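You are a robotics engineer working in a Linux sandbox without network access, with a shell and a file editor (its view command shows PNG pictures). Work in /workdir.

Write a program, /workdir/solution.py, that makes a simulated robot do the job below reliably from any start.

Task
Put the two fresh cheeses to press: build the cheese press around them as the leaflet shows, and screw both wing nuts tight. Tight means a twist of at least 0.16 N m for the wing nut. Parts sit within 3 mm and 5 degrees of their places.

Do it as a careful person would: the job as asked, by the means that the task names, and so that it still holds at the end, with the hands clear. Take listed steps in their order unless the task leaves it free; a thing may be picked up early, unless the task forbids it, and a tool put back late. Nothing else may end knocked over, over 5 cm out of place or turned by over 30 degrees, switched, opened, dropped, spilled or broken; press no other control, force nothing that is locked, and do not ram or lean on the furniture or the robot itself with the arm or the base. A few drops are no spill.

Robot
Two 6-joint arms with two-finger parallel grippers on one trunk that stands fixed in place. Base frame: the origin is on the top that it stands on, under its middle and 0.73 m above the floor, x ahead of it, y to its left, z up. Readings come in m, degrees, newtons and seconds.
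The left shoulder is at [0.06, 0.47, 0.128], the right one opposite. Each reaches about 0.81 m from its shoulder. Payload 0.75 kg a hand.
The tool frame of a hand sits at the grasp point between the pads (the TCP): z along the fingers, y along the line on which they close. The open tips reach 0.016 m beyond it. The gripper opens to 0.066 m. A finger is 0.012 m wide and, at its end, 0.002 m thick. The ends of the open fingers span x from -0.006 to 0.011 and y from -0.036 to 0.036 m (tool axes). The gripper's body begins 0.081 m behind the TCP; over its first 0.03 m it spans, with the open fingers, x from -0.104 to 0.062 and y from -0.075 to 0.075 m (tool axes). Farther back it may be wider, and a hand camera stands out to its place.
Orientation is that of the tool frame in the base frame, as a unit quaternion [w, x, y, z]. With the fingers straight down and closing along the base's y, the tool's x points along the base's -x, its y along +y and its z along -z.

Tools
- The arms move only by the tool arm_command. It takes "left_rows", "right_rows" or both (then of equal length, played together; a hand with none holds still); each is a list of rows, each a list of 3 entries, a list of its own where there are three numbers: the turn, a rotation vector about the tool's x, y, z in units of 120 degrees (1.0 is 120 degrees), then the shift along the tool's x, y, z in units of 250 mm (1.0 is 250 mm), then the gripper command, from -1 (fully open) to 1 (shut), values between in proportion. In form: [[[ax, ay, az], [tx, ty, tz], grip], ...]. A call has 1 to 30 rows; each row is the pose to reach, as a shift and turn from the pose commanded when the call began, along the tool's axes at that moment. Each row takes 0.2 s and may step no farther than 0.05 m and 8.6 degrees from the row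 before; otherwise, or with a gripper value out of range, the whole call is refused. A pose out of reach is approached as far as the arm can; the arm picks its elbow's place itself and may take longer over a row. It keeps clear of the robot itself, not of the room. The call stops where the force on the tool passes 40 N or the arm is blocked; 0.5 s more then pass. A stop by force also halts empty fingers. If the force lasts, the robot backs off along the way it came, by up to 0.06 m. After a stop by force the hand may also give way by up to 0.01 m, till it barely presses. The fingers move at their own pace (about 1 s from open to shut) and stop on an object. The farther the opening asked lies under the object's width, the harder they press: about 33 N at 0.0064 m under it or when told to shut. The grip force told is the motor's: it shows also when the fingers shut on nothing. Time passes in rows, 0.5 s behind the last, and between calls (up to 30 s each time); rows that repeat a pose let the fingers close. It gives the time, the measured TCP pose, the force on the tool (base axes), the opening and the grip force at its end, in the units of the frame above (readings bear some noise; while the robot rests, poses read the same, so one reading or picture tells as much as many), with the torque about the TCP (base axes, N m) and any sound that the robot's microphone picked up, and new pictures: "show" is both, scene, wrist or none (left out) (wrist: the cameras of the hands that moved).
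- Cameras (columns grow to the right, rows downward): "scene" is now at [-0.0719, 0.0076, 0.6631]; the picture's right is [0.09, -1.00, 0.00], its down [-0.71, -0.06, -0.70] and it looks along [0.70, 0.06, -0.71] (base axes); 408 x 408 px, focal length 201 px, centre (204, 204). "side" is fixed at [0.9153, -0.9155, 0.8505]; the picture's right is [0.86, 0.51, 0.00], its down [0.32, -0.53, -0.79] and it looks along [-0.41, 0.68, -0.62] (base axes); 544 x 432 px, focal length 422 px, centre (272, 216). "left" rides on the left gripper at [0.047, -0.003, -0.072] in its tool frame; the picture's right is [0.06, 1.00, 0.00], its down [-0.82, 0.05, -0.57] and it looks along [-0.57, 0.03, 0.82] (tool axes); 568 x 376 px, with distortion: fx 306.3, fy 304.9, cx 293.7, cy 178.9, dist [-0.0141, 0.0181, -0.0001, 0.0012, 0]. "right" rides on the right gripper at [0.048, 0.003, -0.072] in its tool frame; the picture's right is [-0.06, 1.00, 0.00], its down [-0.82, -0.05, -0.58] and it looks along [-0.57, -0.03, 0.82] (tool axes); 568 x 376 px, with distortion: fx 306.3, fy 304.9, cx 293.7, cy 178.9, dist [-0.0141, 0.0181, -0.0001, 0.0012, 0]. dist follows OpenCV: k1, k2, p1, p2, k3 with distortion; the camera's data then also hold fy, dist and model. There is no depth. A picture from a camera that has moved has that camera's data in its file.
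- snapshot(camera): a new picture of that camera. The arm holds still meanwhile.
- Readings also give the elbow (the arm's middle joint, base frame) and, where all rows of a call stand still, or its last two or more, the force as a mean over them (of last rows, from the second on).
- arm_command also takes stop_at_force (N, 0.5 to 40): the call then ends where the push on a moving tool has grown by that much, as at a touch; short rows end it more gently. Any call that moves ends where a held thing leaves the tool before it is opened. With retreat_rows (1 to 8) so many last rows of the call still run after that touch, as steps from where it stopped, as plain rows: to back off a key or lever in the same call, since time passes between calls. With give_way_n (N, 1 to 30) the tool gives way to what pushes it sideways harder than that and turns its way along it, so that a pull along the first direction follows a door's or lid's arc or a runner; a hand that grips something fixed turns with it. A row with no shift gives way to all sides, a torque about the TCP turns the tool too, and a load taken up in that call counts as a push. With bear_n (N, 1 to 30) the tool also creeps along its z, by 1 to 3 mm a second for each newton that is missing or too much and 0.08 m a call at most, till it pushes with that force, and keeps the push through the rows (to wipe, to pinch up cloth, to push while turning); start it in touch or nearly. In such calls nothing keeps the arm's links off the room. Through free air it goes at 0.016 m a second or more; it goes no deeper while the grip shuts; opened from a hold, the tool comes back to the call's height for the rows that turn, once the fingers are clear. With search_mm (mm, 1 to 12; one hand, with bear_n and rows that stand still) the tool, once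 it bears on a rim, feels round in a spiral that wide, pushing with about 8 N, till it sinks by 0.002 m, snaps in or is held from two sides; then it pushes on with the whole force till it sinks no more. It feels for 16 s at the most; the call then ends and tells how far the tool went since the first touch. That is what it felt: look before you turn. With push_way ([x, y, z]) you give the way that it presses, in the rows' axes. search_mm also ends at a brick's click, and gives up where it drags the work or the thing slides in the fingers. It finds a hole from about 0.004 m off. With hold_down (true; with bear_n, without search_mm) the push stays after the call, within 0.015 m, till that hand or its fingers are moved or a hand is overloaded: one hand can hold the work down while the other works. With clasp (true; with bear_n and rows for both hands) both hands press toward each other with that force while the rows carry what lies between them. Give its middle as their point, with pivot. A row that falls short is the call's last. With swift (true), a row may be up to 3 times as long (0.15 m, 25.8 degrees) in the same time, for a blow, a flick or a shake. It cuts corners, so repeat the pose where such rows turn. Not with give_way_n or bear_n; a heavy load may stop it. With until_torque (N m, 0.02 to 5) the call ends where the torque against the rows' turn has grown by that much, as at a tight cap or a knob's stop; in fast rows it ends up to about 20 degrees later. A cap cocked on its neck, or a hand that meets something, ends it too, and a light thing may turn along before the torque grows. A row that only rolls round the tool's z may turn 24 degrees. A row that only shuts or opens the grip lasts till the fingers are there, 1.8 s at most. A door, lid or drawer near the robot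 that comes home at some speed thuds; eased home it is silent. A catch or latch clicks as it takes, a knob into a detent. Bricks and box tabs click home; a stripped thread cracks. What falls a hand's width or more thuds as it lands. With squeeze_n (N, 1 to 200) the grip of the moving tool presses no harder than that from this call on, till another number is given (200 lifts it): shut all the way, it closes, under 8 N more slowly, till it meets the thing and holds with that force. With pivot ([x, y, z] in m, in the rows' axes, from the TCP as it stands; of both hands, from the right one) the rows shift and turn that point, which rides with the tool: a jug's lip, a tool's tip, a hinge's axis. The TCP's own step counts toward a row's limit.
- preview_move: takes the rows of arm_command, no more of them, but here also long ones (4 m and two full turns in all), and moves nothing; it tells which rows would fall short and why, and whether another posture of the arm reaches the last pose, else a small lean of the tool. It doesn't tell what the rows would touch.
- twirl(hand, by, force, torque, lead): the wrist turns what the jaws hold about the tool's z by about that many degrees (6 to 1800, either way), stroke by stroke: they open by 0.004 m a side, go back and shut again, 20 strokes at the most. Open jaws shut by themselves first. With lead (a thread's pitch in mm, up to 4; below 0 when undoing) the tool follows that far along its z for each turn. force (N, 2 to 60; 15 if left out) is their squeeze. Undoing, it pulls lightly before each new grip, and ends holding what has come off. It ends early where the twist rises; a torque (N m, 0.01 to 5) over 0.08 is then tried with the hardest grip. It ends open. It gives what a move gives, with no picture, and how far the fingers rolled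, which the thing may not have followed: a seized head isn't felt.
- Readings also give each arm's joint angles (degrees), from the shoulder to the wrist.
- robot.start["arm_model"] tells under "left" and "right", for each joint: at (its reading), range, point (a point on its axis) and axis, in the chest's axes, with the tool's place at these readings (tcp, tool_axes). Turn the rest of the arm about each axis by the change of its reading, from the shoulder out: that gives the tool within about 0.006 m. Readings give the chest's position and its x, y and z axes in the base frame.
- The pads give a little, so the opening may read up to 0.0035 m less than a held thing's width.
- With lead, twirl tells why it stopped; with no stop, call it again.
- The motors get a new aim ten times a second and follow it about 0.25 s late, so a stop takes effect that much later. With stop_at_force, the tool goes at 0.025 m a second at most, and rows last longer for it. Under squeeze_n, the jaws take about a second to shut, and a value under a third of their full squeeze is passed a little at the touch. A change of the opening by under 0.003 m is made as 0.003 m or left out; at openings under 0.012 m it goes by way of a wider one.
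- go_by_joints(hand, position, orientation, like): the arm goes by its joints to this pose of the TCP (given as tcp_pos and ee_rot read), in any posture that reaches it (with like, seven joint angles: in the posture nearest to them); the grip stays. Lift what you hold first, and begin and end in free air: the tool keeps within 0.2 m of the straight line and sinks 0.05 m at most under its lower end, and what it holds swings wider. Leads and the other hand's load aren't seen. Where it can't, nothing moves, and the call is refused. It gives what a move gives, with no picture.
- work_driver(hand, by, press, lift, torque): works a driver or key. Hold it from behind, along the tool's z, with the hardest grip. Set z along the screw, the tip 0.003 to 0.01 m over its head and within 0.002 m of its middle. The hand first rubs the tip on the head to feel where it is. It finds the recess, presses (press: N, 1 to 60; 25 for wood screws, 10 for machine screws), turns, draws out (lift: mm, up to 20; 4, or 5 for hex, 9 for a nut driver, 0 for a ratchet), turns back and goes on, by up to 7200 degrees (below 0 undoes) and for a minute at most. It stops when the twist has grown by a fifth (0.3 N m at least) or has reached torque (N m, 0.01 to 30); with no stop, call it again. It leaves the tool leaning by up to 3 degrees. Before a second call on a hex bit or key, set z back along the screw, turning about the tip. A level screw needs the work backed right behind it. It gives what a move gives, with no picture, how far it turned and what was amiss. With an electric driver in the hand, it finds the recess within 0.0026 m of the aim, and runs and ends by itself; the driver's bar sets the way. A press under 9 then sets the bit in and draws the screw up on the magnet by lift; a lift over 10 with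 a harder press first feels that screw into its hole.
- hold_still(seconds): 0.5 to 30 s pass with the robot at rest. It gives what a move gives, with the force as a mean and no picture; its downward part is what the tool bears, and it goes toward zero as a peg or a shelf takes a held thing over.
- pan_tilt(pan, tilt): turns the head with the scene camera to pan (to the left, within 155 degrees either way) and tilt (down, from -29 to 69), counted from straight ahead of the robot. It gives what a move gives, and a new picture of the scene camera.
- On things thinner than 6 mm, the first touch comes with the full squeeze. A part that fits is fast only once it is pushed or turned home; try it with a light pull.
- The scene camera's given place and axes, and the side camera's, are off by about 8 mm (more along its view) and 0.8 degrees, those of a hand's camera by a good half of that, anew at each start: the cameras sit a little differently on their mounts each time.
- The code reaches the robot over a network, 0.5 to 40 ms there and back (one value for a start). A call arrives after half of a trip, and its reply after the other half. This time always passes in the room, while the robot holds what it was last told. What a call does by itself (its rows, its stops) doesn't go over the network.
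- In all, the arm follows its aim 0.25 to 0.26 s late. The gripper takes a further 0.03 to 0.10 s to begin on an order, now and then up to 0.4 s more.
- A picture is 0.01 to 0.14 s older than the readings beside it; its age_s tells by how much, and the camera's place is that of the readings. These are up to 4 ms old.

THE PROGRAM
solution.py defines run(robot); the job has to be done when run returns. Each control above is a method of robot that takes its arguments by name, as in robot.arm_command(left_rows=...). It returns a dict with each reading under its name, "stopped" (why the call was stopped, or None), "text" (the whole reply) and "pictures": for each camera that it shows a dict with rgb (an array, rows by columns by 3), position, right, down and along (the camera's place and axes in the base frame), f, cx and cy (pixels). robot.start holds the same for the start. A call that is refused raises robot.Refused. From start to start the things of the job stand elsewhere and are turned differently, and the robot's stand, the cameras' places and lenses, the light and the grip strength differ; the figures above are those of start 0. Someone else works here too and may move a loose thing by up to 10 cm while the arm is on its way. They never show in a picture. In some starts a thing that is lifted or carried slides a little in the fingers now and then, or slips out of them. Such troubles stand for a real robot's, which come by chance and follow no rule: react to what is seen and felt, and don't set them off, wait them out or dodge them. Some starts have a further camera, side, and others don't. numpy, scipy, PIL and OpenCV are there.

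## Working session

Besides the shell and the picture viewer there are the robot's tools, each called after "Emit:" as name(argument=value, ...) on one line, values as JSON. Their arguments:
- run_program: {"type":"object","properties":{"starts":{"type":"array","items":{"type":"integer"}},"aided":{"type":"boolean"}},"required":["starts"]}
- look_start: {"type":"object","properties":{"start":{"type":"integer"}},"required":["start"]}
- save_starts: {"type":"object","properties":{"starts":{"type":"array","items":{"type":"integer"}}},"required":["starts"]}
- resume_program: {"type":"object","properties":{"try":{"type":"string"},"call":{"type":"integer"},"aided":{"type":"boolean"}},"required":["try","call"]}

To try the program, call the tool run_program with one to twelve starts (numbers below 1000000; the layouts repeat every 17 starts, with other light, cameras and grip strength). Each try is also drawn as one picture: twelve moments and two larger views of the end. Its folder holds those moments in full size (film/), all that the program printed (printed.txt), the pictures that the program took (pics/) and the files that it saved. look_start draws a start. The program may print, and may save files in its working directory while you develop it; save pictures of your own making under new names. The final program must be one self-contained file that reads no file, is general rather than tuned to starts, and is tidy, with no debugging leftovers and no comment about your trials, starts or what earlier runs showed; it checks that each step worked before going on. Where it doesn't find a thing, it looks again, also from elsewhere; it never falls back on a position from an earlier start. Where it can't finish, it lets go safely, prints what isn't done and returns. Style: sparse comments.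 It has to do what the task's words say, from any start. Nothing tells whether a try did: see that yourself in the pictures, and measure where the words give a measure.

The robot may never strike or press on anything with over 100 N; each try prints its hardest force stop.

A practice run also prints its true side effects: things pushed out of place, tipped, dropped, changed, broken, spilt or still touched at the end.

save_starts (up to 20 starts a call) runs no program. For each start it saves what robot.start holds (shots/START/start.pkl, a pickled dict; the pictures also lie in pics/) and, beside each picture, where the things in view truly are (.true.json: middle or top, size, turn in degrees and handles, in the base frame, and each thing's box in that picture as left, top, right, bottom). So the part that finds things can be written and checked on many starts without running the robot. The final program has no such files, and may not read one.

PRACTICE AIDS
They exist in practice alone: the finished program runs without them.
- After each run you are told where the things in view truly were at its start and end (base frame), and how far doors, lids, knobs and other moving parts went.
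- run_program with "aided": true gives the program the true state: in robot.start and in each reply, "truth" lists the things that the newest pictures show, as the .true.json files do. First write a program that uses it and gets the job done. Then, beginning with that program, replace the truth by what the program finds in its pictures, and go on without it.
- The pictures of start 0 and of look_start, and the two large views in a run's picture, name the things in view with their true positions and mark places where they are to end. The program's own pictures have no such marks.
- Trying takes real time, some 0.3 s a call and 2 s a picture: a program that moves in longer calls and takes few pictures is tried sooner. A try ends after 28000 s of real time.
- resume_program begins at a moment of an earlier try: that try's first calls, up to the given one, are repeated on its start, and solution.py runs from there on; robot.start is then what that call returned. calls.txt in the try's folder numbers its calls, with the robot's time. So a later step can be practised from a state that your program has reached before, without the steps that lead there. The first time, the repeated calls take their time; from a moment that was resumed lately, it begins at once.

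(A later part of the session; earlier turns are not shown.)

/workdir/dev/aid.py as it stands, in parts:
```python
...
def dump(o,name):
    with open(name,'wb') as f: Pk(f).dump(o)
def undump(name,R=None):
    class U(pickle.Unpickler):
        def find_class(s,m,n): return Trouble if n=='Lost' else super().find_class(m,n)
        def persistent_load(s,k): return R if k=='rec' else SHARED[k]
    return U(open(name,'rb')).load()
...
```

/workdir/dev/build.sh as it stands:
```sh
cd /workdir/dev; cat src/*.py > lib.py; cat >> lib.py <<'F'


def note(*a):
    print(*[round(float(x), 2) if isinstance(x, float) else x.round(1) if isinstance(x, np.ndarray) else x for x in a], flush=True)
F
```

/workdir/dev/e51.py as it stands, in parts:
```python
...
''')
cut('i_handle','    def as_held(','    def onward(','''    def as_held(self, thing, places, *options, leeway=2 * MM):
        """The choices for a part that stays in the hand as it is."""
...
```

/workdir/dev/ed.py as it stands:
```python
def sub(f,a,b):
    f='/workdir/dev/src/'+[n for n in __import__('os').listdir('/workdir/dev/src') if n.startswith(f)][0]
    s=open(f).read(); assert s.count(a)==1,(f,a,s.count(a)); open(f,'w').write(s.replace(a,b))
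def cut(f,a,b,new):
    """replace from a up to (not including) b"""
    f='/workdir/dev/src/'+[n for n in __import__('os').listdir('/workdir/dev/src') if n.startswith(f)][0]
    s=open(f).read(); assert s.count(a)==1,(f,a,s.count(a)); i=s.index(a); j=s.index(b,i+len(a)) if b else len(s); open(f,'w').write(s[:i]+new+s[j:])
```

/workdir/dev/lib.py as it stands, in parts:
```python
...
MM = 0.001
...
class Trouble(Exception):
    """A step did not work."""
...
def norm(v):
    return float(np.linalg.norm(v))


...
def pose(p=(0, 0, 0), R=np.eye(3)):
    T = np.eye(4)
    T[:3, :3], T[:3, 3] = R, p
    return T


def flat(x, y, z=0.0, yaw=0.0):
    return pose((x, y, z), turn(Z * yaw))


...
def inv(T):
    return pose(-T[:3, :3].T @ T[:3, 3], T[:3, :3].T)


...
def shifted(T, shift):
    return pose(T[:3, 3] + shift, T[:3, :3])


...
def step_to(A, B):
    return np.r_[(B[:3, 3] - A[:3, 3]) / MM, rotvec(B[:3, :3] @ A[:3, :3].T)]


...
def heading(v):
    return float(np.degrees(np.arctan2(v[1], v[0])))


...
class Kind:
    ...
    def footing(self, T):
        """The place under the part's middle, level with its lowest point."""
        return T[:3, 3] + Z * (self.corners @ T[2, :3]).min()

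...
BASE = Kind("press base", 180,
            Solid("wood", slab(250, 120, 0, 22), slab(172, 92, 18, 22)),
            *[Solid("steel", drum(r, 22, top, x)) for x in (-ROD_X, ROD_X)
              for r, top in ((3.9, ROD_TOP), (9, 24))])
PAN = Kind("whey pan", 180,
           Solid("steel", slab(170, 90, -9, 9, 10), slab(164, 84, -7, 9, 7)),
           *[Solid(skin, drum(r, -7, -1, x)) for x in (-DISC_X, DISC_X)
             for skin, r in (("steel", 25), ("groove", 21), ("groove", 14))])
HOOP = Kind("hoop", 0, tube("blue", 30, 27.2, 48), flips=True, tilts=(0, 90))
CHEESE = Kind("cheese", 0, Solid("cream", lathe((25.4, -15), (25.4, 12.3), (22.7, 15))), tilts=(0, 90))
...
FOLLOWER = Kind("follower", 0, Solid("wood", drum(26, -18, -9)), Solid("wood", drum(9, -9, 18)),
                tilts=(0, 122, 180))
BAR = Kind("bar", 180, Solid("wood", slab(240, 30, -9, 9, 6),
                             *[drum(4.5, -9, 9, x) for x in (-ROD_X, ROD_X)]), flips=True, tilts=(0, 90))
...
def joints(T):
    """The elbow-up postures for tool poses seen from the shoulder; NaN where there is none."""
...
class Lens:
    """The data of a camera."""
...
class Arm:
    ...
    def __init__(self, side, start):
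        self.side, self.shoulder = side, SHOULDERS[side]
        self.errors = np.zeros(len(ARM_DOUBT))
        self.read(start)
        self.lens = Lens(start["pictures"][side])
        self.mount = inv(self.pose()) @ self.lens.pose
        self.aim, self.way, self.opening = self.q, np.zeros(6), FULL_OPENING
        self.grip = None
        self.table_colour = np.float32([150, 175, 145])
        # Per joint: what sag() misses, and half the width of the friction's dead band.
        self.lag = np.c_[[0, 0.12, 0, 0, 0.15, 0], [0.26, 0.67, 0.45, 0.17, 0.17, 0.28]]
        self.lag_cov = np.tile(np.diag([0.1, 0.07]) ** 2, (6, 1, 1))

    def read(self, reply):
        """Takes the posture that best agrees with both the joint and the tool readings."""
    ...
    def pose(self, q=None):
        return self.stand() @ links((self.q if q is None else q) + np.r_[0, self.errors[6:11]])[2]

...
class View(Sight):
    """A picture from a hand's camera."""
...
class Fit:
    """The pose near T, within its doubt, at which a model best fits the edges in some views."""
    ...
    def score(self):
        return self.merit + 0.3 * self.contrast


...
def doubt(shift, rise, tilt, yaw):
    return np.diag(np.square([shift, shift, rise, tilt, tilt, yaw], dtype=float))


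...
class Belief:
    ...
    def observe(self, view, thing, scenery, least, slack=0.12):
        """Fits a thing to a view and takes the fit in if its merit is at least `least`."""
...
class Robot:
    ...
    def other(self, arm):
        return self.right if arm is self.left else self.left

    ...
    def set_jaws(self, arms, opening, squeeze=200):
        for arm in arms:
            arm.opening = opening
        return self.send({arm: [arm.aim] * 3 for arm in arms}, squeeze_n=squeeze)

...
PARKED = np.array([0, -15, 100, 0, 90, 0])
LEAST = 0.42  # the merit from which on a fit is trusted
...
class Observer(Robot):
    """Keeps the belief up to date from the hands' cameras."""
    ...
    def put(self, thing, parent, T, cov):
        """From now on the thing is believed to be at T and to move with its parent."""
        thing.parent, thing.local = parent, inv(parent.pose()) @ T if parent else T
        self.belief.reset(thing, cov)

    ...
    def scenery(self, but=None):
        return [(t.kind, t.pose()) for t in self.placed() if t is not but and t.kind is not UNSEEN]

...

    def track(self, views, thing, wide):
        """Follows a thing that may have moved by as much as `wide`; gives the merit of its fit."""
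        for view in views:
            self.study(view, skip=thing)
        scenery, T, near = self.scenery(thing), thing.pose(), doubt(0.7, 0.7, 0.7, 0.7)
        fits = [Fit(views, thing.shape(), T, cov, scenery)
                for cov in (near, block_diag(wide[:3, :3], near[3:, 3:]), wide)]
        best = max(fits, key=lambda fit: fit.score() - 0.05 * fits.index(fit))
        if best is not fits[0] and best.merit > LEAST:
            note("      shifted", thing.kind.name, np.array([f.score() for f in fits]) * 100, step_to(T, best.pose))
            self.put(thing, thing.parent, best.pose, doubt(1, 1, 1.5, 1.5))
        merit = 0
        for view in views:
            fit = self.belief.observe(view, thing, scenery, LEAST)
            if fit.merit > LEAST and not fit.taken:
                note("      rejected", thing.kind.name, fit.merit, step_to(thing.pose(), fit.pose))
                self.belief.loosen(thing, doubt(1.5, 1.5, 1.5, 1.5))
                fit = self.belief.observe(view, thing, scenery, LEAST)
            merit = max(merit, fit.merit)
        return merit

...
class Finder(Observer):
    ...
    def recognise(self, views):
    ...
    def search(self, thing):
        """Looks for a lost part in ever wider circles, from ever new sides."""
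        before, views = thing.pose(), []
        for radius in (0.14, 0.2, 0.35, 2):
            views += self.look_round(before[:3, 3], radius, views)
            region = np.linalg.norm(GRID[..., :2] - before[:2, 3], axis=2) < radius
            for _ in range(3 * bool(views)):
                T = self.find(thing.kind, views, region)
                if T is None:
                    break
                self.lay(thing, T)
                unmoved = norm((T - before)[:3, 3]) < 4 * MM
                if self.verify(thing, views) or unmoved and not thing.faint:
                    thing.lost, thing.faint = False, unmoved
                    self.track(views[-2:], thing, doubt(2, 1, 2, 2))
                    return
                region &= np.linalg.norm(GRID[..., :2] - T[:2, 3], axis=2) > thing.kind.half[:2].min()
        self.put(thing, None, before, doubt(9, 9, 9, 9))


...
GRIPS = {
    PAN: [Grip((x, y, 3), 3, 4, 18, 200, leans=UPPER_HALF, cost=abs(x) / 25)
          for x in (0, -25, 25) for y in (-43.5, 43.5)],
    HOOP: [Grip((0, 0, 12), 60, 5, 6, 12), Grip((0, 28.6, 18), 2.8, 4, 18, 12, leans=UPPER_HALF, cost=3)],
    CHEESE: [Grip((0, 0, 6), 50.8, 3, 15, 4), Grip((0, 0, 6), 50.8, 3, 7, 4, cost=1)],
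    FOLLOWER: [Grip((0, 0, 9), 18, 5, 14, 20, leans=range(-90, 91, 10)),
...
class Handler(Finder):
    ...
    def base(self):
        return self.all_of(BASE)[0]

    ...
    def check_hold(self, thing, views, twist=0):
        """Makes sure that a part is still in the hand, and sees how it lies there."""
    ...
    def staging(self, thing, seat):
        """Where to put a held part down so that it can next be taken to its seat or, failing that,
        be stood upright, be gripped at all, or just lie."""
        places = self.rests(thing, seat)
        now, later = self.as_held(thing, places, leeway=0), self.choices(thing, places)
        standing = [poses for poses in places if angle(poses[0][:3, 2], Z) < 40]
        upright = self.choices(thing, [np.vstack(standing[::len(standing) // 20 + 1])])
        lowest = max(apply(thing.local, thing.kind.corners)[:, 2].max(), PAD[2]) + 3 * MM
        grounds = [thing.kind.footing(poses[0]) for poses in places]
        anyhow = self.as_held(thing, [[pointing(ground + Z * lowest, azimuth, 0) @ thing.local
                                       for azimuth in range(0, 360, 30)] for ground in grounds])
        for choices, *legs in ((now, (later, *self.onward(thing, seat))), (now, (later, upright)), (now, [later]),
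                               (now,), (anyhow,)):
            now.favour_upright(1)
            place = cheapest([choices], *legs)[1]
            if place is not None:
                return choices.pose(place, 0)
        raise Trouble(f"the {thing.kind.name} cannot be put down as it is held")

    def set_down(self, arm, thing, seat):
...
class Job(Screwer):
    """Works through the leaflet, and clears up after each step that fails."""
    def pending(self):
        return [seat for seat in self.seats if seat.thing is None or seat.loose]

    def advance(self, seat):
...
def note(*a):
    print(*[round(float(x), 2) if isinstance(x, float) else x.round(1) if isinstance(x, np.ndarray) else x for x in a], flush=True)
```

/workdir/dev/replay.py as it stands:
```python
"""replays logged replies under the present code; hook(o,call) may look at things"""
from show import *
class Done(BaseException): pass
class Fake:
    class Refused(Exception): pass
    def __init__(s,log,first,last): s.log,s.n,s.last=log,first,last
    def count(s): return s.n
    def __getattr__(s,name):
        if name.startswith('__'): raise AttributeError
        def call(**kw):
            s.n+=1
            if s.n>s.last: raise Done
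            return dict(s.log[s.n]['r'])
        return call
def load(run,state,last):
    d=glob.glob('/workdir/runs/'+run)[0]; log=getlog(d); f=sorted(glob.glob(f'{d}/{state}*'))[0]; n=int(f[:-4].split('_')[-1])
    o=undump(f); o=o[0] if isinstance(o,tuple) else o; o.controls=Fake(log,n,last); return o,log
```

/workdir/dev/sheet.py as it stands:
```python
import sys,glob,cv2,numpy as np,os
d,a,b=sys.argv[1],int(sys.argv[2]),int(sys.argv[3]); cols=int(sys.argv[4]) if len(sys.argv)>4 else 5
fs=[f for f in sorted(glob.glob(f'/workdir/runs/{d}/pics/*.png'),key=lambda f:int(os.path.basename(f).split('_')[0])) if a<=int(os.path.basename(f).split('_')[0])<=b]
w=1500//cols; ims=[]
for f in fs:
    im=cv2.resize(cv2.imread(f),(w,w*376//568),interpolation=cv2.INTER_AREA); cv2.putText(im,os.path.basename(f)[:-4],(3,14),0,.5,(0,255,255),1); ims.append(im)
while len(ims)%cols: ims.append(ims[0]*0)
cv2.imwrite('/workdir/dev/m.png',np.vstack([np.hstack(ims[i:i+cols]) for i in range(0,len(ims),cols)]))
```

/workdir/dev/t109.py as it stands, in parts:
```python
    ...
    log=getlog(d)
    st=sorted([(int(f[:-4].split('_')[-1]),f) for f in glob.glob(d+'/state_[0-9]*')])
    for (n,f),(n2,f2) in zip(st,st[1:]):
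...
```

View /workdir/runs/071_start206/film.png

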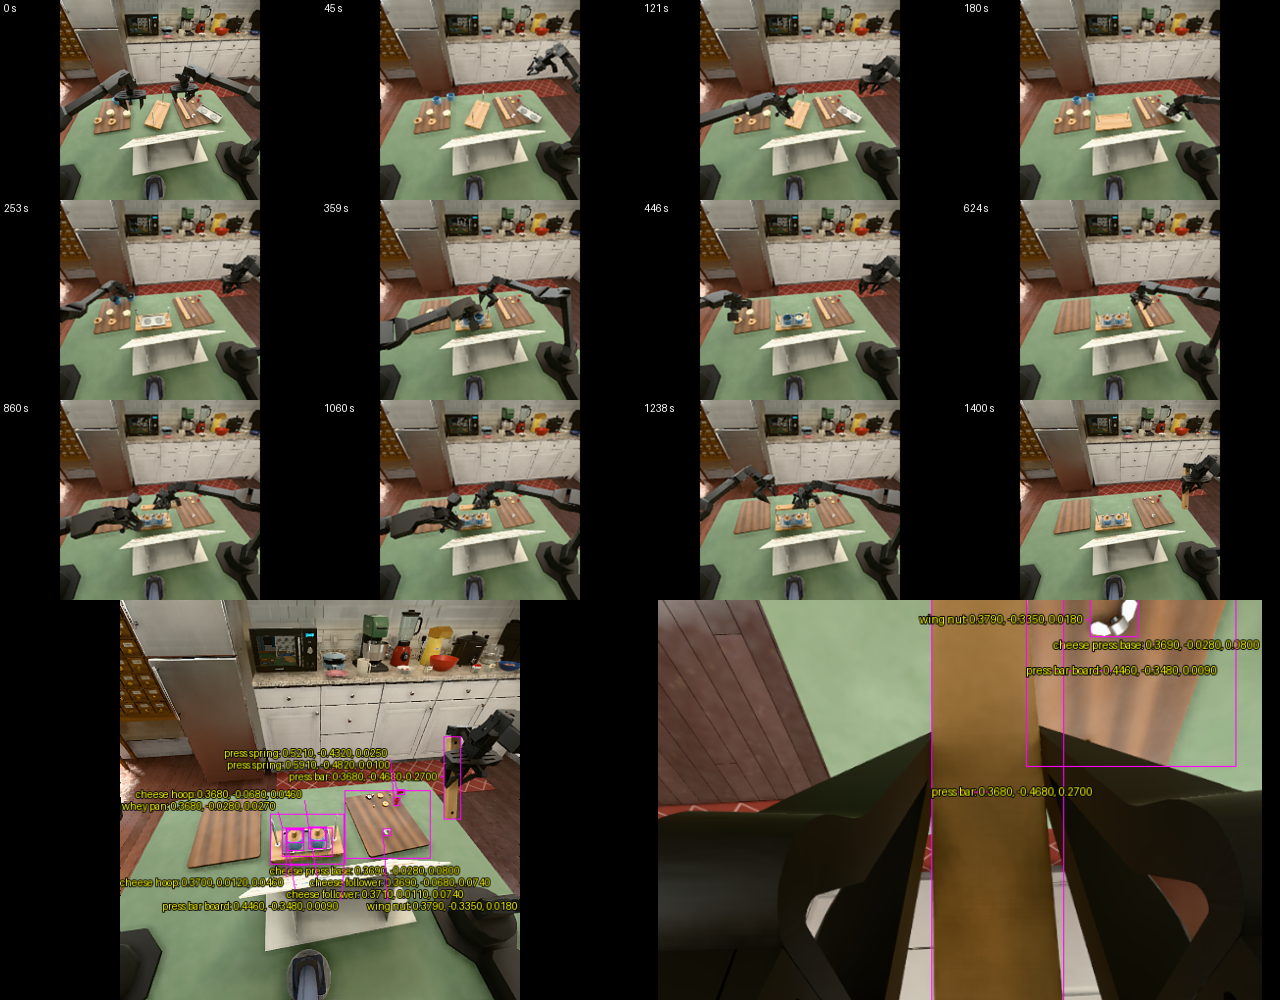

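```bash
cd /workdir/dev; R=../runs/071_start206; ls $R/pics | grep png | sort -n | tr '\n' ' ' | sed 's/.png//g; s/_left/L/g; s/_right/R/g' | cut -c600-; echo; grep go_by $R/calls.txt | awk '{printf "%s:%s ", $1,$2}'; python sheet.py 071_start206 296 375 7
```

```text
250R 253L 254L 255R 257R 261R 262R 266R 269R 273L 274L 274R 282L 282R 284L 284R 287L 287R 289L 289R 295L 295R 297L 298L 298R 307L 307R 309L 309R 317L 317R 319L 319R 327L 327R 329L 330L 330R 338L 338R 340L 340R 346L 346R 348L 348R 357L 357R 359L 360L 360R 369L 369R 371L 371R 377L 377R 379L 379R 386L 386R 393R 397R 398R 401R 404R 405R 411R 412R 414L 415L 415R 420L 420R 422L 422R 429L 429R 431L 431R 440L 440R 442L 443L 443R 448L 448R 450L 450R 456L 456R 458L 458R 465L 465R 467L 468L 468R 472L 472R 474L 474R 480L 480R 482L 482R 490L 490R 492L 493L 493R 499L 499R 501L 501R 510L 510R 512L 512R 518L 518R 524R 529R 530R 533R 536R 537R 543R 544R 546L 547L 547R 552L 552R 555L 555R 563L 563R 565L 565R 569L 569R 571L 572L 572R 576L 576R 578L 578R 583L 583R 585L 585R 594L 594R 596L 597L 597R 602L 602R 604L 604R 609L 609R 611L 611R 617L 617R 619L 620L 620R 626L 626R 629L 629R 634L 634R 636L 636R 641L 641R 

1:0.9 2:1.8 343:860.8 346:867.5 470:1101.8 473:1108.5 589:1331.5 592:1338.2 594:1340.9 597:1344.5 599:1347.3 602:1350.9 604:1353.6 607:1357.2 609:1359.9 612:1363.6 614:1366.3 617:1369.9 619:1372.6 622:1376.2 624:1378.9 627:1382.6 629:1385.2 632:1388.9 634:1391.5 637:1395.2 
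```

View /workdir/dev/m.png

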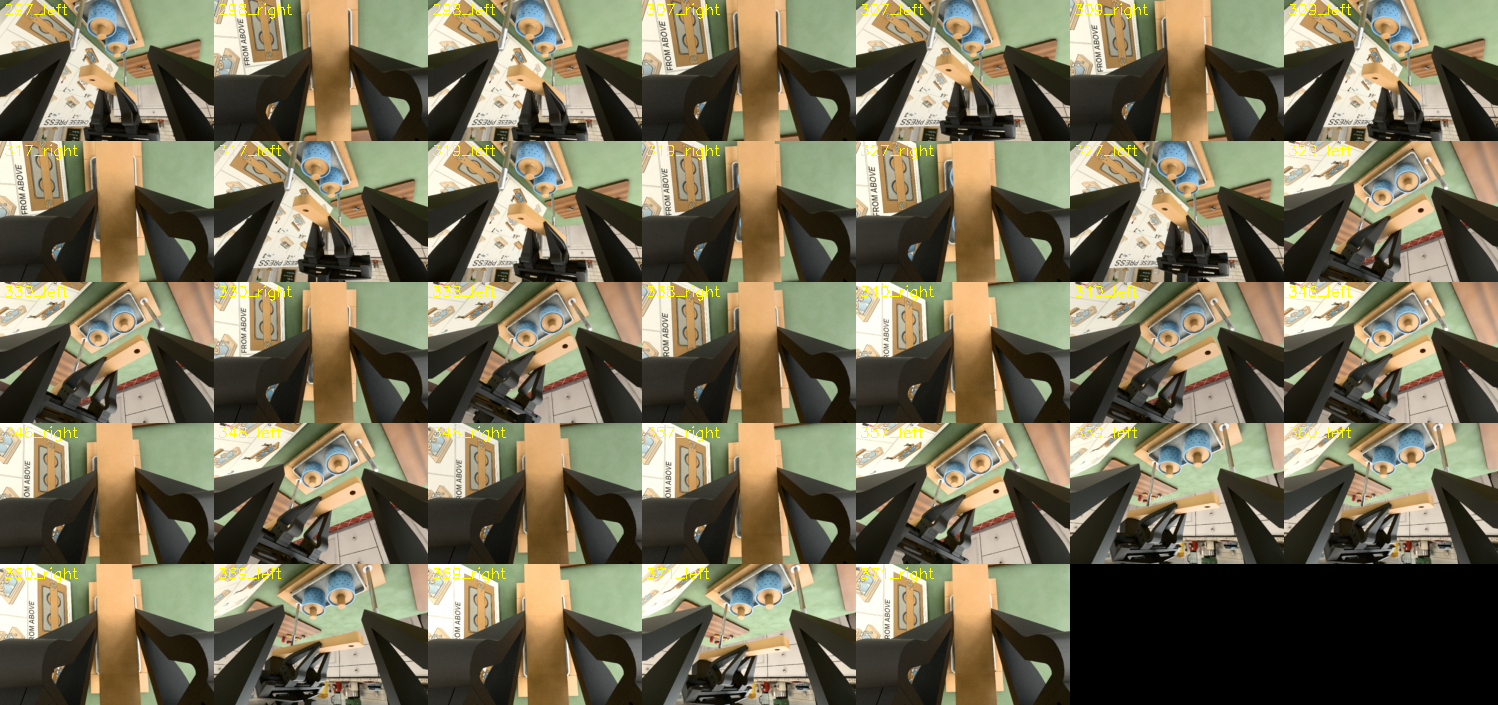

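```bash
cd /workdir/dev; python - <<'F'
import cv2,numpy as np
d='/workdir/runs/071_start206/pics/'
names='255_right 257_right 261_right 262_right 266_right 269_right 273_left 393_right 397_right 398_right 401_right 404_right 405_right 411_right 414_left 524_right 529_right 530_right 533_right 536_right 537_right 543_right 546_left 641_left'.split()
ims=[]
for n in names:
    im=cv2.resize(cv2.imread(d+n+'.png'),(375,248),interpolation=cv2.INTER_AREA); cv2.putText(im,n,(3,14),0,.5,(0,255,255),1); ims.append(im)
cv2.imwrite('m.png',np.vstack([np.hstack(ims[i:i+4]) for i in range(0,24,4)]))
F
ls ../runs/071_start206/pics | grep png | sort -n | tr '\n' ' ' | sed 's/.png//g; s/_left/L/g; s/_right/R/g' | cut -c1-620; ls ../runs/067_start189/state_8*
```

```text
000L 000R 000_scene 000_side 006L 008L 009L 011L 012L 014L 015L 018R 020R 021R 023R 024R 026R 027R 030R 035L 036L 040R 042R 047L 047R 051L 053R 056R 060R 062R 068R 069R 073L 074L 074R 082L 082R 085L 085R 090L 090R 093R 094R 095L 097L 101L 102L 109L 113L 116R 118L 118R 121L 121R 123L 124L 125R 129L 132L 134L 138L 139L 142R 143L 143R 146L 146R 148L 149L 151R 153L 156L 158L 162L 166L 168R 169L 169R 173L 173R 177L 178L 179R 182L 184L 186L 190L 191L 193R 194L 194R 199L 199R 202L 203L 204R 207L 210L 211L 215L 217L 220R 221L 221R 224L 224R 227L 228L 229R 233L 236L 237L 241L 242L 245R 246L 246R 250L 250R 253L 254L 255R 2
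../runs/067_start189/state_8_241.pkl
```

View /workdir/dev/m.png

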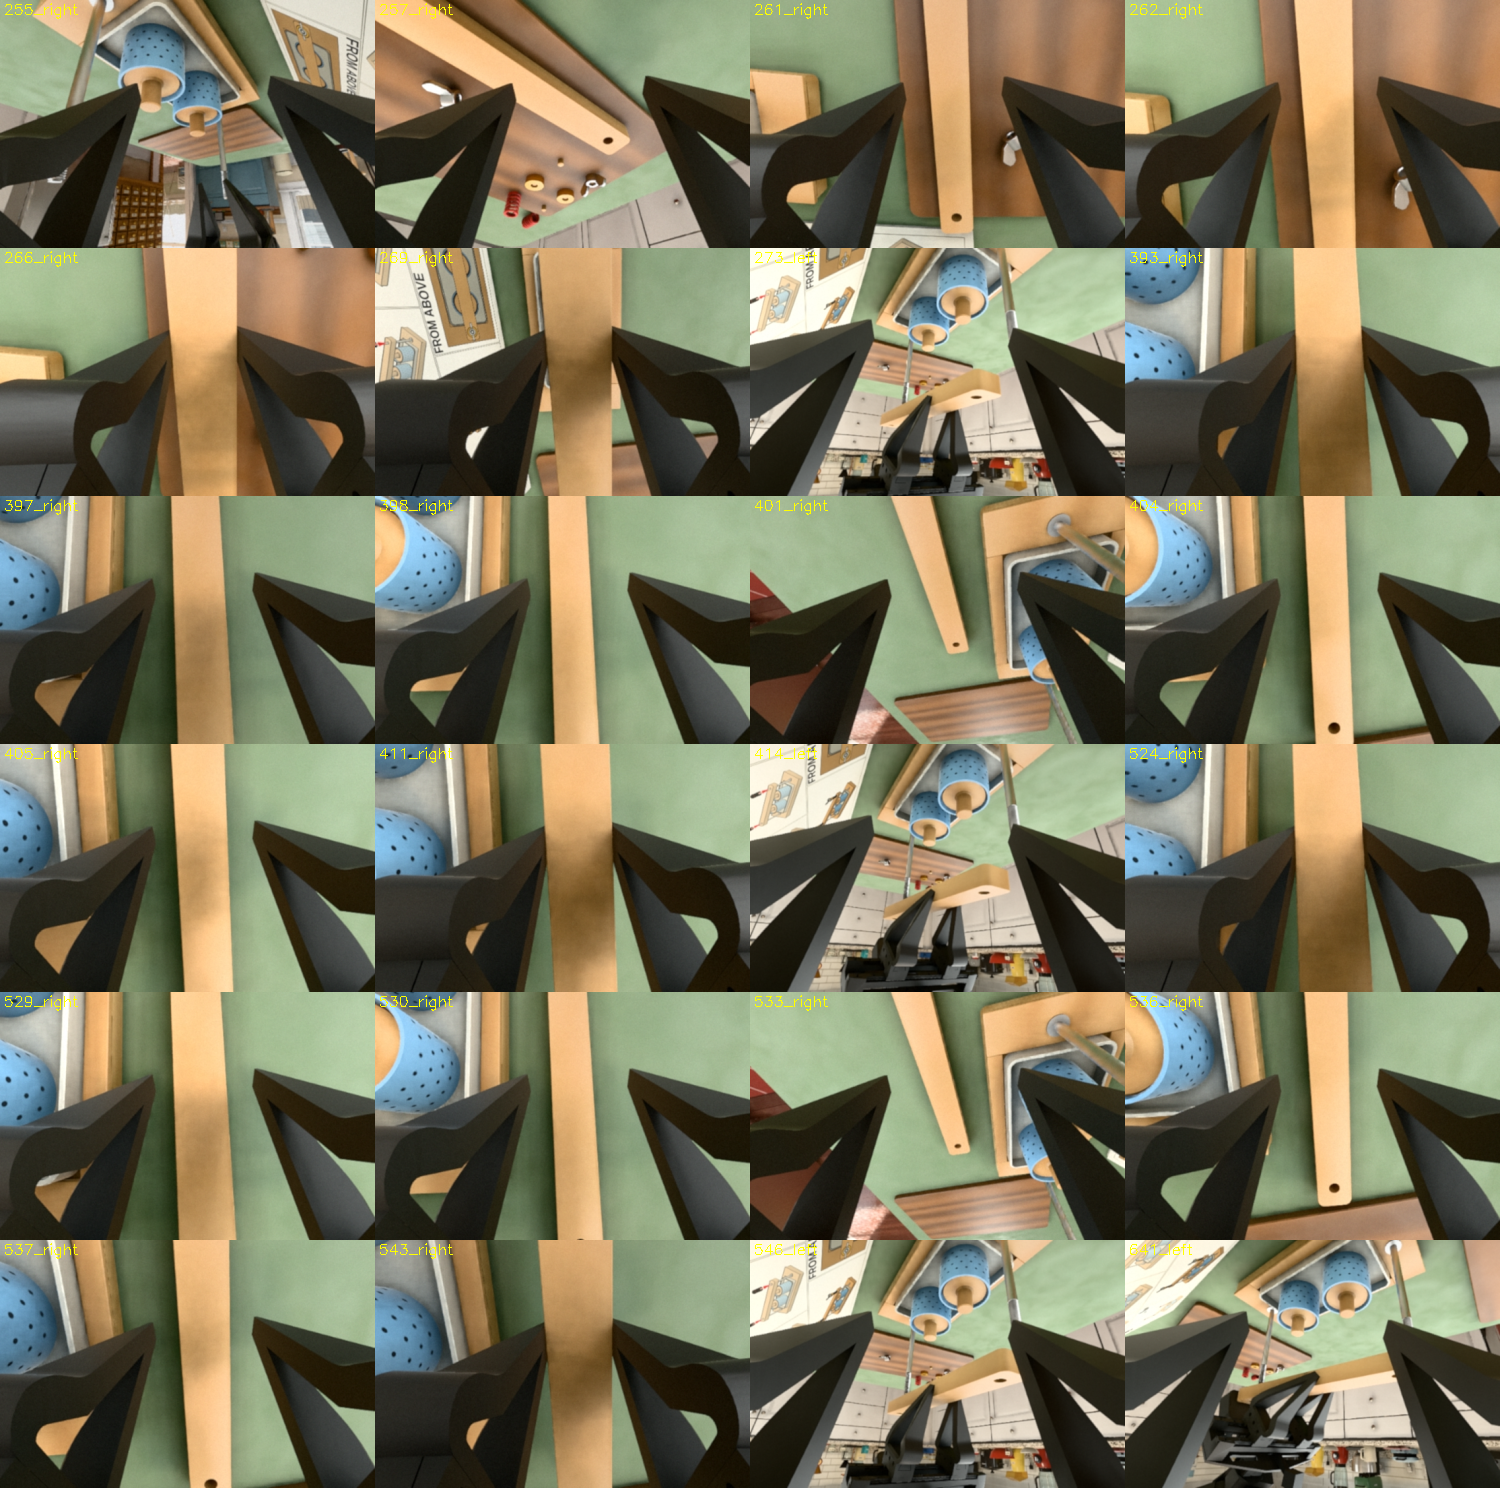

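Emit:
save_starts(starts=[206])

```text
shots/206: start.pkl, pics/000_scene.true.json, pics/000_right.true.json, pics/000_left.true.json, pics/000_side.true.json
```

```bash
cd /workdir/dev; export OMP_NUM_THREADS=1 OPENBLAS_NUM_THREADS=1; cat > off206.py <<'F'
from show import *
import json,contextlib
d='/workdir/runs/071_start206/pics/'
class C: start=pickle.load(open('/workdir/shots/206/start.pkl','rb'))
def pose_arm(o,n,side,width):
    arm=getattr(o,side); J=json.load(open(f'{d}{n:03d}_{side}.json')); J['rgb']=cv2.imread(f'{d}{n:03d}_{side}.png')[:,:,::-1].copy()
    arm.q=joints(shifted(Lens(J).pose@inv(arm.mount),-arm.shoulder)); arm.width=width; return arm,J
def view(o,n,side,width=.0659):
    arm,J=pose_arm(o,n,side,width); return View(J,arm,o.other(arm))
if __name__=='__main__':
    o=Job(C); V=[]
    for side,ns in (('left',(6,8,9,11,12,14,15)),('right',(18,20,21,23,24,26,27))):
        for a in o.arms: a.q=PARKED*1.
        V+=[view(o,n,side) for n in ns]
    with contextlib.redirect_stdout(io.StringIO()): o.recognise(V)
    o.controls=None; dump(o,'o206.pkl')
    for t in o.things: print(t.kind.name,(t.pose()[:3,3]/MM).round(1),round(heading(t.pose()[:3,0]),1),t.lost)
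F
timeout 300 python off206.py
```

```text
tray [486.4 263.7   4.1] 92.8 False
tray [ 449.2 -348.8    4.2] 95.1 False
press base [440.1 -74.7   0.9] 152.3 False
leaflet [173.5 -92.8  -0.7] 1.2 False
whey pan [ 383.1 -461.6   18.5] 37.0 False
bar [ 470.2 -271.1   18.8] 6.9 False
hoop [638.6 146.3  30.1] 180.0 False
hoop [604.8 257.5  33.8] -0.1 False
cheese [459.9 164.   25.3] -0.0 False
cheese [485.  289.6  25.5] 0.0 False
follower [427.4 368.2  28. ] 60.0 False
follower [405.4 264.6  27.7] -179.9 False
spring [ 594.4 -483.1    9.6] -174.5 False
spring [ 524.6 -432.1   24.4] 0.0 False
collar [ 520.  -382.5   14.8] -0.0 False
collar [ 571.9 -378.    14.9] -0.0 False
wing nut [ 379.8 -333.8   18.3] -47.9 False
wing nut [ 567.4 -326.3   21.3] 94.6 False
pegs [ 449.  -348.1    3.9] 95.3 False
```

```bash
cd /workdir/dev; export OMP_NUM_THREADS=1 OPENBLAS_NUM_THREADS=1; cat > t112.py <<'F'
from off206 import *
o=undump('o206.pkl'); bar=of(o,BAR)[0]; base=of(o,BASE)[0]
o.things=[t for t in o.things if t.kind not in (PAN,HOOP,CHEESE,FOLLOWER)]
base.local=flat(.371,-.028,0,89)
o.left.q=PARKED*1.
def scan(V,tag):
    T=bar.pose(); fs=[Fit(V,BAR,T@pose(X*s*MM),doubt(4,1,1,1),o.scenery(bar)) for s in range(-60,61,10)]
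    print(tag,' '.join('%+.0f:%.2f'%((inv(T)@f.pose)[0,3]/MM,f.score()) for f in fs))
for n,w in ((257,.0659),(261,.05),(262,.05)):
    v=view(o,n,'right',w); scan([v],n); m=o.track([v],bar,doubt(5,1,2,6)); print('  ',m,bar.pose()[:3,3]/MM)
a,_=pose_arm(o,266,'right',.029); a.grip=GRIPS[BAR][0]
tool=a.pose(); T=shifted(bar.pose(),Z*.04); o.put(bar,a,T,doubt(2,4,2,2)); print('in hand',(inv(bar.local))[:3,3]/MM)
v=view(o,266,'right',.029); scan([v],266); o.check_hold(bar,[v])
v=view(o,269,'right',.029); scan([v],269); o.check_hold(bar,[v]); print(bar.pose()[:3,3]/MM)
for n in (274,282,298,330,360):
    pose_arm(o,n,'right',.029); V=[view(o,n,'left'),view(o,n,'right',.029)]
    scan(V,n); o.check_hold(bar,V); print('   ',bar.pose()[:3,3]/MM)
F
timeout 300 python t112.py
```

```text
257 -61:1.12 -60:1.12 -46:0.89 -38:0.86 -25:0.82 -23:0.81 -11:0.71 -1:0.66 +10:0.63 +19:0.61 +36:0.57 +38:0.56 +56:0.52
      shifted bar [66.3 73.4 73.1] [-13.3   2.6  -0.1  -1.5  -0.2   0.3]
   0.6512344963181442 [ 455.72 -268.73   18.43]
261 -46:1.27 -46:1.27 -45:1.27 -32:1.14 -23:1.15 -15:1.12 -4:1.11 +7:1.10 +17:1.08 +23:1.08 +35:1.06 +47:1.04 +56:1.02
   0.8546931280916954 [ 455.51 -268.47   18.92]
262 -60:1.26 -50:1.25 -40:1.26 -30:1.26 -20:1.20 -11:1.19 -7:1.18 +7:1.09 +15:1.08 +27:1.07 +36:1.06 +46:1.05 +56:1.03
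      shifted bar [108.9 116.9 109.5] [-6.4 -0.7  0.2 -0.1  0.2  0. ]
   0.9247145272191437 [ 448.57 -269.25   19.18]
in hand [-1.62  0.69 13.82]
266 -60:0.99 -50:1.08 -40:1.08 -30:1.08 -20:1.08 -10:1.08 +0:1.08 +10:1.08 +20:1.04 +34:1.01 +35:1.01 +49:0.88 +56:0.88
   hold 0.96 1
269 -64:0.74 -50:0.84 -40:0.81 -30:0.84 -20:0.82 -10:0.83 +0:0.83 +10:0.81 +20:0.83 +30:0.76 +37:0.76 +47:0.65 +59:0.64
   hold 0.74 1
[371.69 -35.3  190.97]
274 -61:0.66 -39:0.82 -39:0.82 -39:0.82 -18:0.69 -18:0.68 +1:0.68 +11:0.69 +20:0.67 +36:0.64 +35:0.64 +49:0.58 +59:0.57
   hold 0.84 2
    [372.11 -35.24 176.25]
282 -49:0.75 -40:0.85 -40:0.85 -40:0.85 -19:0.75 -19:0.75 -3:0.74 +11:0.71 +21:0.69 +32:0.64 +38:0.62 +46:0.57 +53:0.57
   hold 0.87 2
    [370.97 -35.51 164.94]
298 -66:0.26 -49:0.74 -39:0.82 -39:0.82 -22:0.70 -14:0.69 -2:0.72 +3:0.72 +18:0.71 +20:0.70 +28:0.39 +45:0.34 +57:0.31
      shifted bar [29.5 36.6 72.6] [-0.1 -1.6  0.9 -6.3  0.2 -0.1]
   hold 0.74 2
    [369.92 -42.17 176.19]
330 -63:0.39 -53:0.42 -36:0.81 -36:0.82 -16:0.73 -9:0.70 -3:0.68 +17:0.65 +19:0.66 +30:0.61 +44:0.59 +45:0.58 +61:0.56
      rejected bar 0.57 [ 0.9 -0.3  0.7 -7.9 -1.2  1.4]
   hold 0.81 2
    [372.89 -41.42 176.49]
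360 -56:0.29 -53:0.30 -36:0.36 -25:0.30 -23:0.56 -10:0.74 -0:0.74 +9:0.75 +20:0.74 +40:0.73 +42:0.71 +47:0.71 +59:0.72
      shifted bar [41.6 43.2 73.8] [-0.3  0.1  1.6 -5.9 -0.8 -0.3]
      rejected bar 0.66 [ 1.1 -4.3 -0.5  1.   0.6  2.7]
   hold 0.69 2
    [369.81 -41.11 176.15]
```

```bash
cd /workdir/dev; export OMP_NUM_THREADS=1 OPENBLAS_NUM_THREADS=1; python - <<'F'
from ed import sub
sub('h_look','''    def track(self, views, thing, wide):''','''    def find_ends(self, views, thing):
        """The long edges of a part fit wherever it lies along them, so that whole line is tried."""
        T, scenery = thing.pose(), self.scenery(thing)
        here, *others = [Fit(views, thing.kind, T @ pose(X * along * MM), doubt(4, 1, 1, 1), scenery)
                         for along in sorted(range(-100, 101, 10), key=abs)]
        best = max(others, key=Fit.score)
        note("      ends", thing.kind.name, here.score(), best.score(), here.share, best.share, (inv(T) @ best.pose)[0, 3] / MM, len(views))
        if best.merit > LEAST and best.score() > here.score() + 0.08:
            note("      SLID", thing.kind.name, step_to(T, best.pose))
            self.put(thing, thing.parent, best.pose, doubt(2, 1, 1.5, 1.5))

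    def track(self, views, thing, wide):''')
sub('h_look','''        merit = 0
        for view in views:
            fit = self.belief.observe(view, thing, scenery, LEAST)
            if fit.merit > LEAST and not fit.taken:''','''        if thing.kind in (BAR, PAN):
            self.find_ends(views, thing)
        merit = 0
        for view in views:
            fit = self.belief.observe(view, thing, scenery, LEAST)
            if fit.merit > LEAST and not fit.taken:''')
sub('d_arm','''        self.grip = None
''','''        self.grip = self.picked_at = None
''')
sub('i_handle','''        thing.faint = False
        self.set_jaws([arm], 0, grip.squeeze)''','''        thing.faint, arm.picked_at = False, arm.pose()
        self.set_jaws([arm], 0, grip.squeeze)''')
sub('i_handle','''        be stood upright, be gripped at all, or just lie."""''','''        be stood upright, be gripped at all, or just lie; else it goes back to where it came from."""''')
sub('i_handle','''        raise Trouble(f"the {thing.kind.name} cannot be put down as it is held")
''','''        back = thing.parent.picked_at @ thing.local
        return shifted(back, Z * max((thing.kind.footing(thing.lay) - thing.kind.footing(back))[2], 0))
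''')
F
bash build.sh; timeout 200 python t112.py | grep -v "^[0-9]" | cut -c1-140
cat > t113.py <<'F'
from replay import *
import contextlib
for d in sys.argv[1:]:
    r=os.path.basename(d)
    st=sorted([(int(f[:-4].split('_')[-1]),os.path.basename(f)) for f in glob.glob(d+'/state_[0-9]*')])
    for (n,f),(n2,_) in zip(st,st[1:]):
        if int(f.split('_')[1]) not in (1,8): continue
        o,log=load(r,f,n2); out=io.StringIO(); err=''
        with contextlib.redirect_stdout(out):
            try: Job.advance(o,o.pending()[0])
            except Done: pass
            except Exception as e: err=repr(e)[:60]
        L=[l.split() for l in out.getvalue().split('\n') if l.strip().startswith('ends')]
        g=[(round(float(l[-5])-float(l[-6]),2),float(l[-4]),float(l[-3]),round(float(l[-2])),l[-1]) for l in L if abs(float(l[-2]))>5]
        print(r,f,len(L),'max',sorted(g,reverse=True)[:2],'SLID' if 'SLID' in out.getvalue() else '',err,flush=True)
        del o,log
F
(timeout 420 python t113.py ../runs/067_* > a.txt 2>&1 & timeout 420 python t113.py ../runs/062_* > b.txt 2>&1; wait); cat a.txt b.txt
```

```text
      shifted bar [66.3 73.4 73.1] [-13.3   2.6  -0.1  -1.5  -0.2   0.3]
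      ends bar 0.82 1.13 0.84 0.66 -47.17 1
      SLID bar [-46.8  -6.2  -0.5  -0.2  -0.    0. ]
   0.9654800226384819 [ 410.05 -274.72   18.06]
      ends bar 1.27 1.27 0.73 0.73 0.21 1
   0.9844564132879449 [ 409.67 -274.33   18.64]
      ends bar 1.26 1.26 0.56 0.55 10.01 1
   0.9854862932794146 [ 409.67 -274.29   18.72]
in hand [37.03  0.83 14.2 ]
      ends bar 1.08 1.08 0.42 0.43 20.26 1
   hold 0.97 1
      ends bar 0.83 0.85 0.42 0.42 40.02 1
   hold 0.74 1
[370.45 -74.05 190.86]
      ends bar 0.84 0.84 0.8 0.8 -0.04 2
   hold 0.88 2
    [370.69 -75.66 176.43]
      ends bar 0.86 0.86 0.76 0.76 0.21 2
   hold 0.88 2
    [369.34 -74.24 165.74]
      shifted bar [30.8 29.2 83.1] [-0.  -0.3  5.9 -6.2  0.6  0.1]
      ends bar 0.83 0.83 0.79 0.79 -0.02 2
   hold 0.75 2
    [369.08 -79.5  176.92]
      shifted bar [46.2 33.9 82.6] [-0.1  0.2  7.9 -9.6 -0.3 -0.4]
      ends bar 0.82 0.83 0.65 0.65 0.01 2
   hold 0.81 2
    [373.08 -76.39 178.82]
      ends bar 0.86 0.86 0.7 0.7 -0.64 2
   hold 0.85 2
    [368.48 -75.   175.4 ]
067_start185 state_1_43.pkl 7 max []  
067_start185 state_8_247.pkl 9 max [(0.02, 0.42, 0.42, 20, '1'), (0.0, 0.42, 0.43, 40, '1')]  
067_start186 state_1_42.pkl 4 max []  Trouble('stopped in row 20 (right hand): the held thing left
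067_start186 state_8_248.pkl 9 max [(0.06, 0.35, 0.35, 10, '1'), (0.02, 0.5, 0.48, 10, '1')]  
067_start187 state_1_38.pkl 9 max []  
067_start187 state_8_261.pkl 4 max []  Trouble('stopped in row 7 (right hand): the held thing left 
067_start187 state_8_284.pkl 5 max [(0.14, 0.4, 0.4, -20, '1'), (0.02, 0.54, 0.51, 50, '1')] SLID Trouble('an arm has not arrived')
067_start188 state_1_41.pkl 3 max []  Trouble('an arm has not arrived')
067_start188 state_8_220.pkl 6 max []  
067_start188 state_8_239.pkl 13 max [(0.01, 0.54, 0.51, 50, '1'), (0.01, 0.39, 0.4, 40, '1')]  
067_start189 state_1_41.pkl 3 max []  Trouble('stopped in row 6 (right hand): the held thing left 
067_start189 state_1_64.pkl 7 max []  
067_start189 state_8_241.pkl 8 max [(0.03, 0.42, 0.42, 20, '1'), (0.01, 0.42, 0.42, 50, '1')]  KeyError('left')
067_start190 state_1_38.pkl 3 max [] SLID Trouble('an arm has not arrived')
067_start190 state_8_210.pkl 13 max [(0.01, 0.48, 0.47, 60, '1'), (0.0, 0.36, 0.35, 10, '1')]  
067_start191 state_1_39.pkl 7 max [(0.04, 0.14, 0.18, -5, '1')]  Trouble('an arm has not arrived')
067_start191 state_8_236.pkl 9 max [(0.03, 0.37, 0.37, 40, '1'), (0.01, 0.52, 0.5, 70, '1')]  
067_start192 state_1_42.pkl 7 max []  
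067_start192 state_8_221.pkl 9 max [(0.01, 0.54, 0.5, 50, '1'), (0.01, 0.38, 0.38, 40, '1')]  
067_start194 state_1_39.pkl 4 max [(0.08, 0.17, 0.09, 106, '1')] SLID Trouble('the whey pan cannot be put in as it is held')
067_start194 state_8_235.pkl 5 max [(0.11, 0.35, 0.39, -40, '1'), (0.01, 0.49, 0.48, 60, '1')] SLID Trouble('an arm has not arrived')
062_start165 state_1_61.pkl 9 max []  
062_start165 state_8_237.pkl 9 max [(0.03, 0.35, 0.36, 20, '1'), (0.01, 0.5, 0.47, 60, '1')]  
062_start166 state_1_67.pkl 7 max []  
062_start166 state_8_269.pkl 6 max [(0.05, 0.38, 0.39, -10, '1'), (0.01, 0.39, 0.39, 20, '1')]  Trouble('an arm has not arrived')
062_start168 state_1_38.pkl 9 max []  KeyError('left')
062_start168 state_8_250.pkl 9 max [(0.01, 0.45, 0.46, 40, '1'), (0.0, 0.45, 0.46, 30, '1')]  
062_start170 state_1_41.pkl 7 max [(0.07, 0.23, 0.07, 104, '1')]  
062_start170 state_8_256.pkl 6 max []  
062_start170 state_8_272.pkl 9 max [(0.0, 0.5, 0.47, 30, '1'), (0.0, 0.38, 0.38, 40, '1')]  
062_start171 state_1_41.pkl 4 max [(0.09, 0.13, 0.08, 99, '1')] SLID Trouble('the whey pan cannot be put in as it is held')
062_start171 state_8_224.pkl 6 max []  
062_start171 state_8_239.pkl 9 max [(0.03, 0.31, 0.31, 20, '1'), (0.01, 0.31, 0.31, -20, '1')]  
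062_start172 state_1_41.pkl 10 max []  KeyError('left')
062_start172 state_8_250.pkl 9 max [(0.02, 0.38, 0.38, 40, '1'), (0.01, 0.37, 0.37, 40, '1')]  
062_start173 state_1_40.pkl 7 max []  
062_start173 state_8_224.pkl 9 max [(0.02, 0.5, 0.48, 50, '1'), (0.0, 0.37, 0.37, 40, '1')]  
062_start174 state_1_49.pkl 3 max []  Trouble('an arm has not arrived')
062_start174 state_8_218.pkl 9 max [(0.05, 0.44, 0.44, 20, '1'), (0.0, 0.44, 0.45, 40, '1')]  
062_start175 state_1_41.pkl 8 max []  KeyError('left')
```

```bash
cd /workdir/dev; export OMP_NUM_THREADS=1 OPENBLAS_NUM_THREADS=1; python - <<'F'
from ed import sub,cut
cut('h_look','''    def find_ends(self, views, thing):''','''    def track(self, views''','''    def find_ends(self, views, thing):
        """The long edges of a part fit wherever it lies along them, so that whole line is tried."""
        def apart_from(fit, T):
            return norm((fit.pose - T)[:3, 3]) > 8 * MM
        fits = [Fit(views, thing.kind, thing.pose() @ pose(X * along * MM), doubt(4, 1, 1, 1), self.scenery(thing))
                for along in range(-100, 101, 10)]
        best = max(fits, key=Fit.score)
        lead = best.score() - max(fit.score() for fit in fits if apart_from(fit, best.pose))
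        note("      ends", thing.kind.name, lead, best.merit, best.share, (inv(thing.pose()) @ best.pose)[0, 3] / MM, len(views))
        if lead > 0.06 and min(best.merit, best.share) > LEAST and apart_from(best, thing.pose()):
            note("      SLID", thing.kind.name, step_to(thing.pose(), best.pose))
            self.put(thing, thing.parent, best.pose, doubt(2, 1, 1.5, 1.5))

''')
s=open('t113.py').read()
s=s.replace("g=[(round(float(l[-5])-float(l[-6]),2),float(l[-4]),float(l[-3]),round(float(l[-2])),l[-1]) for l in L if abs(float(l[-2]))>5]","g=[(float(l[-5]),float(l[-4]),float(l[-3]),round(float(l[-2])),l[-1]) for l in L if abs(float(l[-2]))>8]")
open('t113.py','w').write(s)
F
bash build.sh; timeout 200 python t112.py | grep "ends\|SLID" | cut -c1-140
cat > t114.py <<'F'
exec(open('t112.py').read().replace("for n,w in ((257,.0659),(261,.05),(262,.05)):","fe=Observer.find_ends; Observer.find_ends=lambda *a:None\nfor n,w in ((257,.0659),(261,.05),(262,.05)):").replace("v=view(o,266","Observer.find_ends=fe\nv=view(o,266"))
F
echo "--- missed before the pick, caught in the hand?"; timeout 200 python t114.py | grep "ends\|SLID" | cut -c1-140
(timeout 400 python t113.py ../runs/067_* > a.txt 2>&1 & timeout 400 python t113.py ../runs/062_* ../runs/070_* > b.txt 2>&1; wait); cat a.txt b.txt | cut -c1-150
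```

```text
      ends bar 0.15 0.97 0.66 -47.17 1
      SLID bar [-46.8  -6.2  -0.5  -0.2  -0.    0. ]
      ends bar 0.12 0.98 0.73 -0.05 1
      ends bar 0.0 0.99 0.56 0.01 1
      ends bar 0.0 0.97 0.43 20.26 1
      ends bar 0.02 0.76 0.42 40.02 1
      ends bar 0.12 0.73 0.8 -0.04 2
      ends bar 0.11 0.75 0.76 0.21 2
      ends bar 0.11 0.68 0.79 -0.02 2
      ends bar 0.1 0.75 0.65 0.01 2
      ends bar 0.1 0.8 0.7 -0.64 2
--- missed before the pick, caught in the hand?
      ends bar 0.0 0.97 0.43 -39.79 1
      ends bar 0.0 0.75 0.42 -19.97 1
      ends bar 0.12 0.73 0.8 -38.83 2
      SLID bar [ -0.9 -38.8   1.5   0.1  -0.2  -0.1]
      ends bar 0.11 0.74 0.76 0.35 2
      ends bar 0.09 0.68 0.79 0.01 2
      ends bar 0.07 0.75 0.65 0.0 2
      ends bar 0.1 0.8 0.7 -0.64 2
067_start185 state_1_43.pkl 7 max []  
067_start185 state_8_247.pkl 9 max [(0.01, 0.89, 0.42, 20, '1'), (0.0, 0.93, 0.43, 40, '1')]  
067_start186 state_1_42.pkl 4 max []  Trouble('stopped in row 20 (right hand): the held thing left
067_start186 state_8_248.pkl 9 max [(0.02, 0.72, 0.35, 10, '1'), (0.0, 1.0, 0.48, 10, '1')]  
067_start187 state_1_38.pkl 9 max []  
067_start187 state_8_261.pkl 4 max []  Trouble('stopped in row 7 (right hand): the held thing left 
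067_start187 state_8_284.pkl 9 max [(0.0, 0.99, 0.51, 50, '1'), (0.0, 0.9, 0.41, 40, '1')]  
067_start188 state_1_41.pkl 3 max []  Trouble('an arm has not arrived')
067_start188 state_8_220.pkl 6 max []  
067_start188 state_8_239.pkl 13 max [(0.0, 0.99, 0.51, 50, '1'), (0.0, 0.95, 0.39, 30, '1')]  
067_start189 state_1_41.pkl 3 max []  Trouble('stopped in row 6 (right hand): the held thing left 
067_start189 state_1_64.pkl 7 max []  
067_start189 state_8_241.pkl 8 max [(0.01, 0.96, 0.42, 50, '1'), (0.0, 0.87, 0.42, 20, '1')]  KeyError('left')
067_start190 state_1_38.pkl 7 max []  
067_start190 state_8_210.pkl 13 max [(0.0, 0.99, 0.47, 60, '1'), (0.0, 0.9, 0.36, 60, '1')]  
067_start191 state_1_39.pkl 7 max []  Trouble('an arm has not arrived')
067_start191 state_8_236.pkl 9 max [(0.0, 0.99, 0.5, 70, '1'), (0.0, 0.94, 0.37, 40, '1')]  
067_start192 state_1_42.pkl 7 max []  
062_start165 state_1_61.pkl 9 max []  
062_start165 state_8_237.pkl 9 max [(0.01, 0.95, 0.36, 20, '1'), (0.0, 0.99, 0.47, 60, '1')]  
062_start166 state_1_67.pkl 7 max []  
062_start166 state_8_269.pkl 6 max [(0.04, 0.77, 0.39, -10, '1'), (0.01, 0.89, 0.39, 20, '1')]  Trouble('an arm has not arrived')
062_start168 state_1_38.pkl 9 max []  KeyError('left')
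062_start168 state_8_250.pkl 9 max [(0.01, 0.95, 0.46, 40, '1'), (0.0, 0.94, 0.46, 30, '1')]  
062_start170 state_1_41.pkl 7 max [(0.06, 0.68, 0.07, 104, '1')]  
062_start170 state_8_256.pkl 6 max []  
062_start170 state_8_272.pkl 9 max [(0.0, 0.98, 0.47, 30, '1'), (0.0, 0.92, 0.38, 40, '1')]  
062_start171 state_1_41.pkl 5 max [(0.11, 0.77, 0.09, 97, '1'), (0.09, 0.82, 0.08, 99, '1')]  Trouble('an arm has not arrived')
062_start171 state_8_224.pkl 6 max []  
062_start171 state_8_239.pkl 9 max [(0.01, 0.9, 0.31, 20, '1'), (0.0, 0.91, 0.31, -20, '1')]  
062_start172 state_1_41.pkl 10 max []  KeyError('left')
062_start172 state_8_250.pkl 9 max [(0.0, 0.99, 0.49, 50, '1'), (0.0, 0.93, 0.37, 40, '1')]  
062_start173 state_1_40.pkl 7 max []  
062_start173 state_8_224.pkl 9 max [(0.01, 0.84, 0.37, -10, '1'), (0.0, 0.99, 0.48, 50, '1')]  
062_start174 state_1_49.pkl 3 max []  Trouble('an arm has not arrived')
062_start174 state_8_218.pkl 9 max [(0.03, 0.89, 0.44, 20, '1'), (0.0, 0.95, 0.45, 40, '1')]  
```

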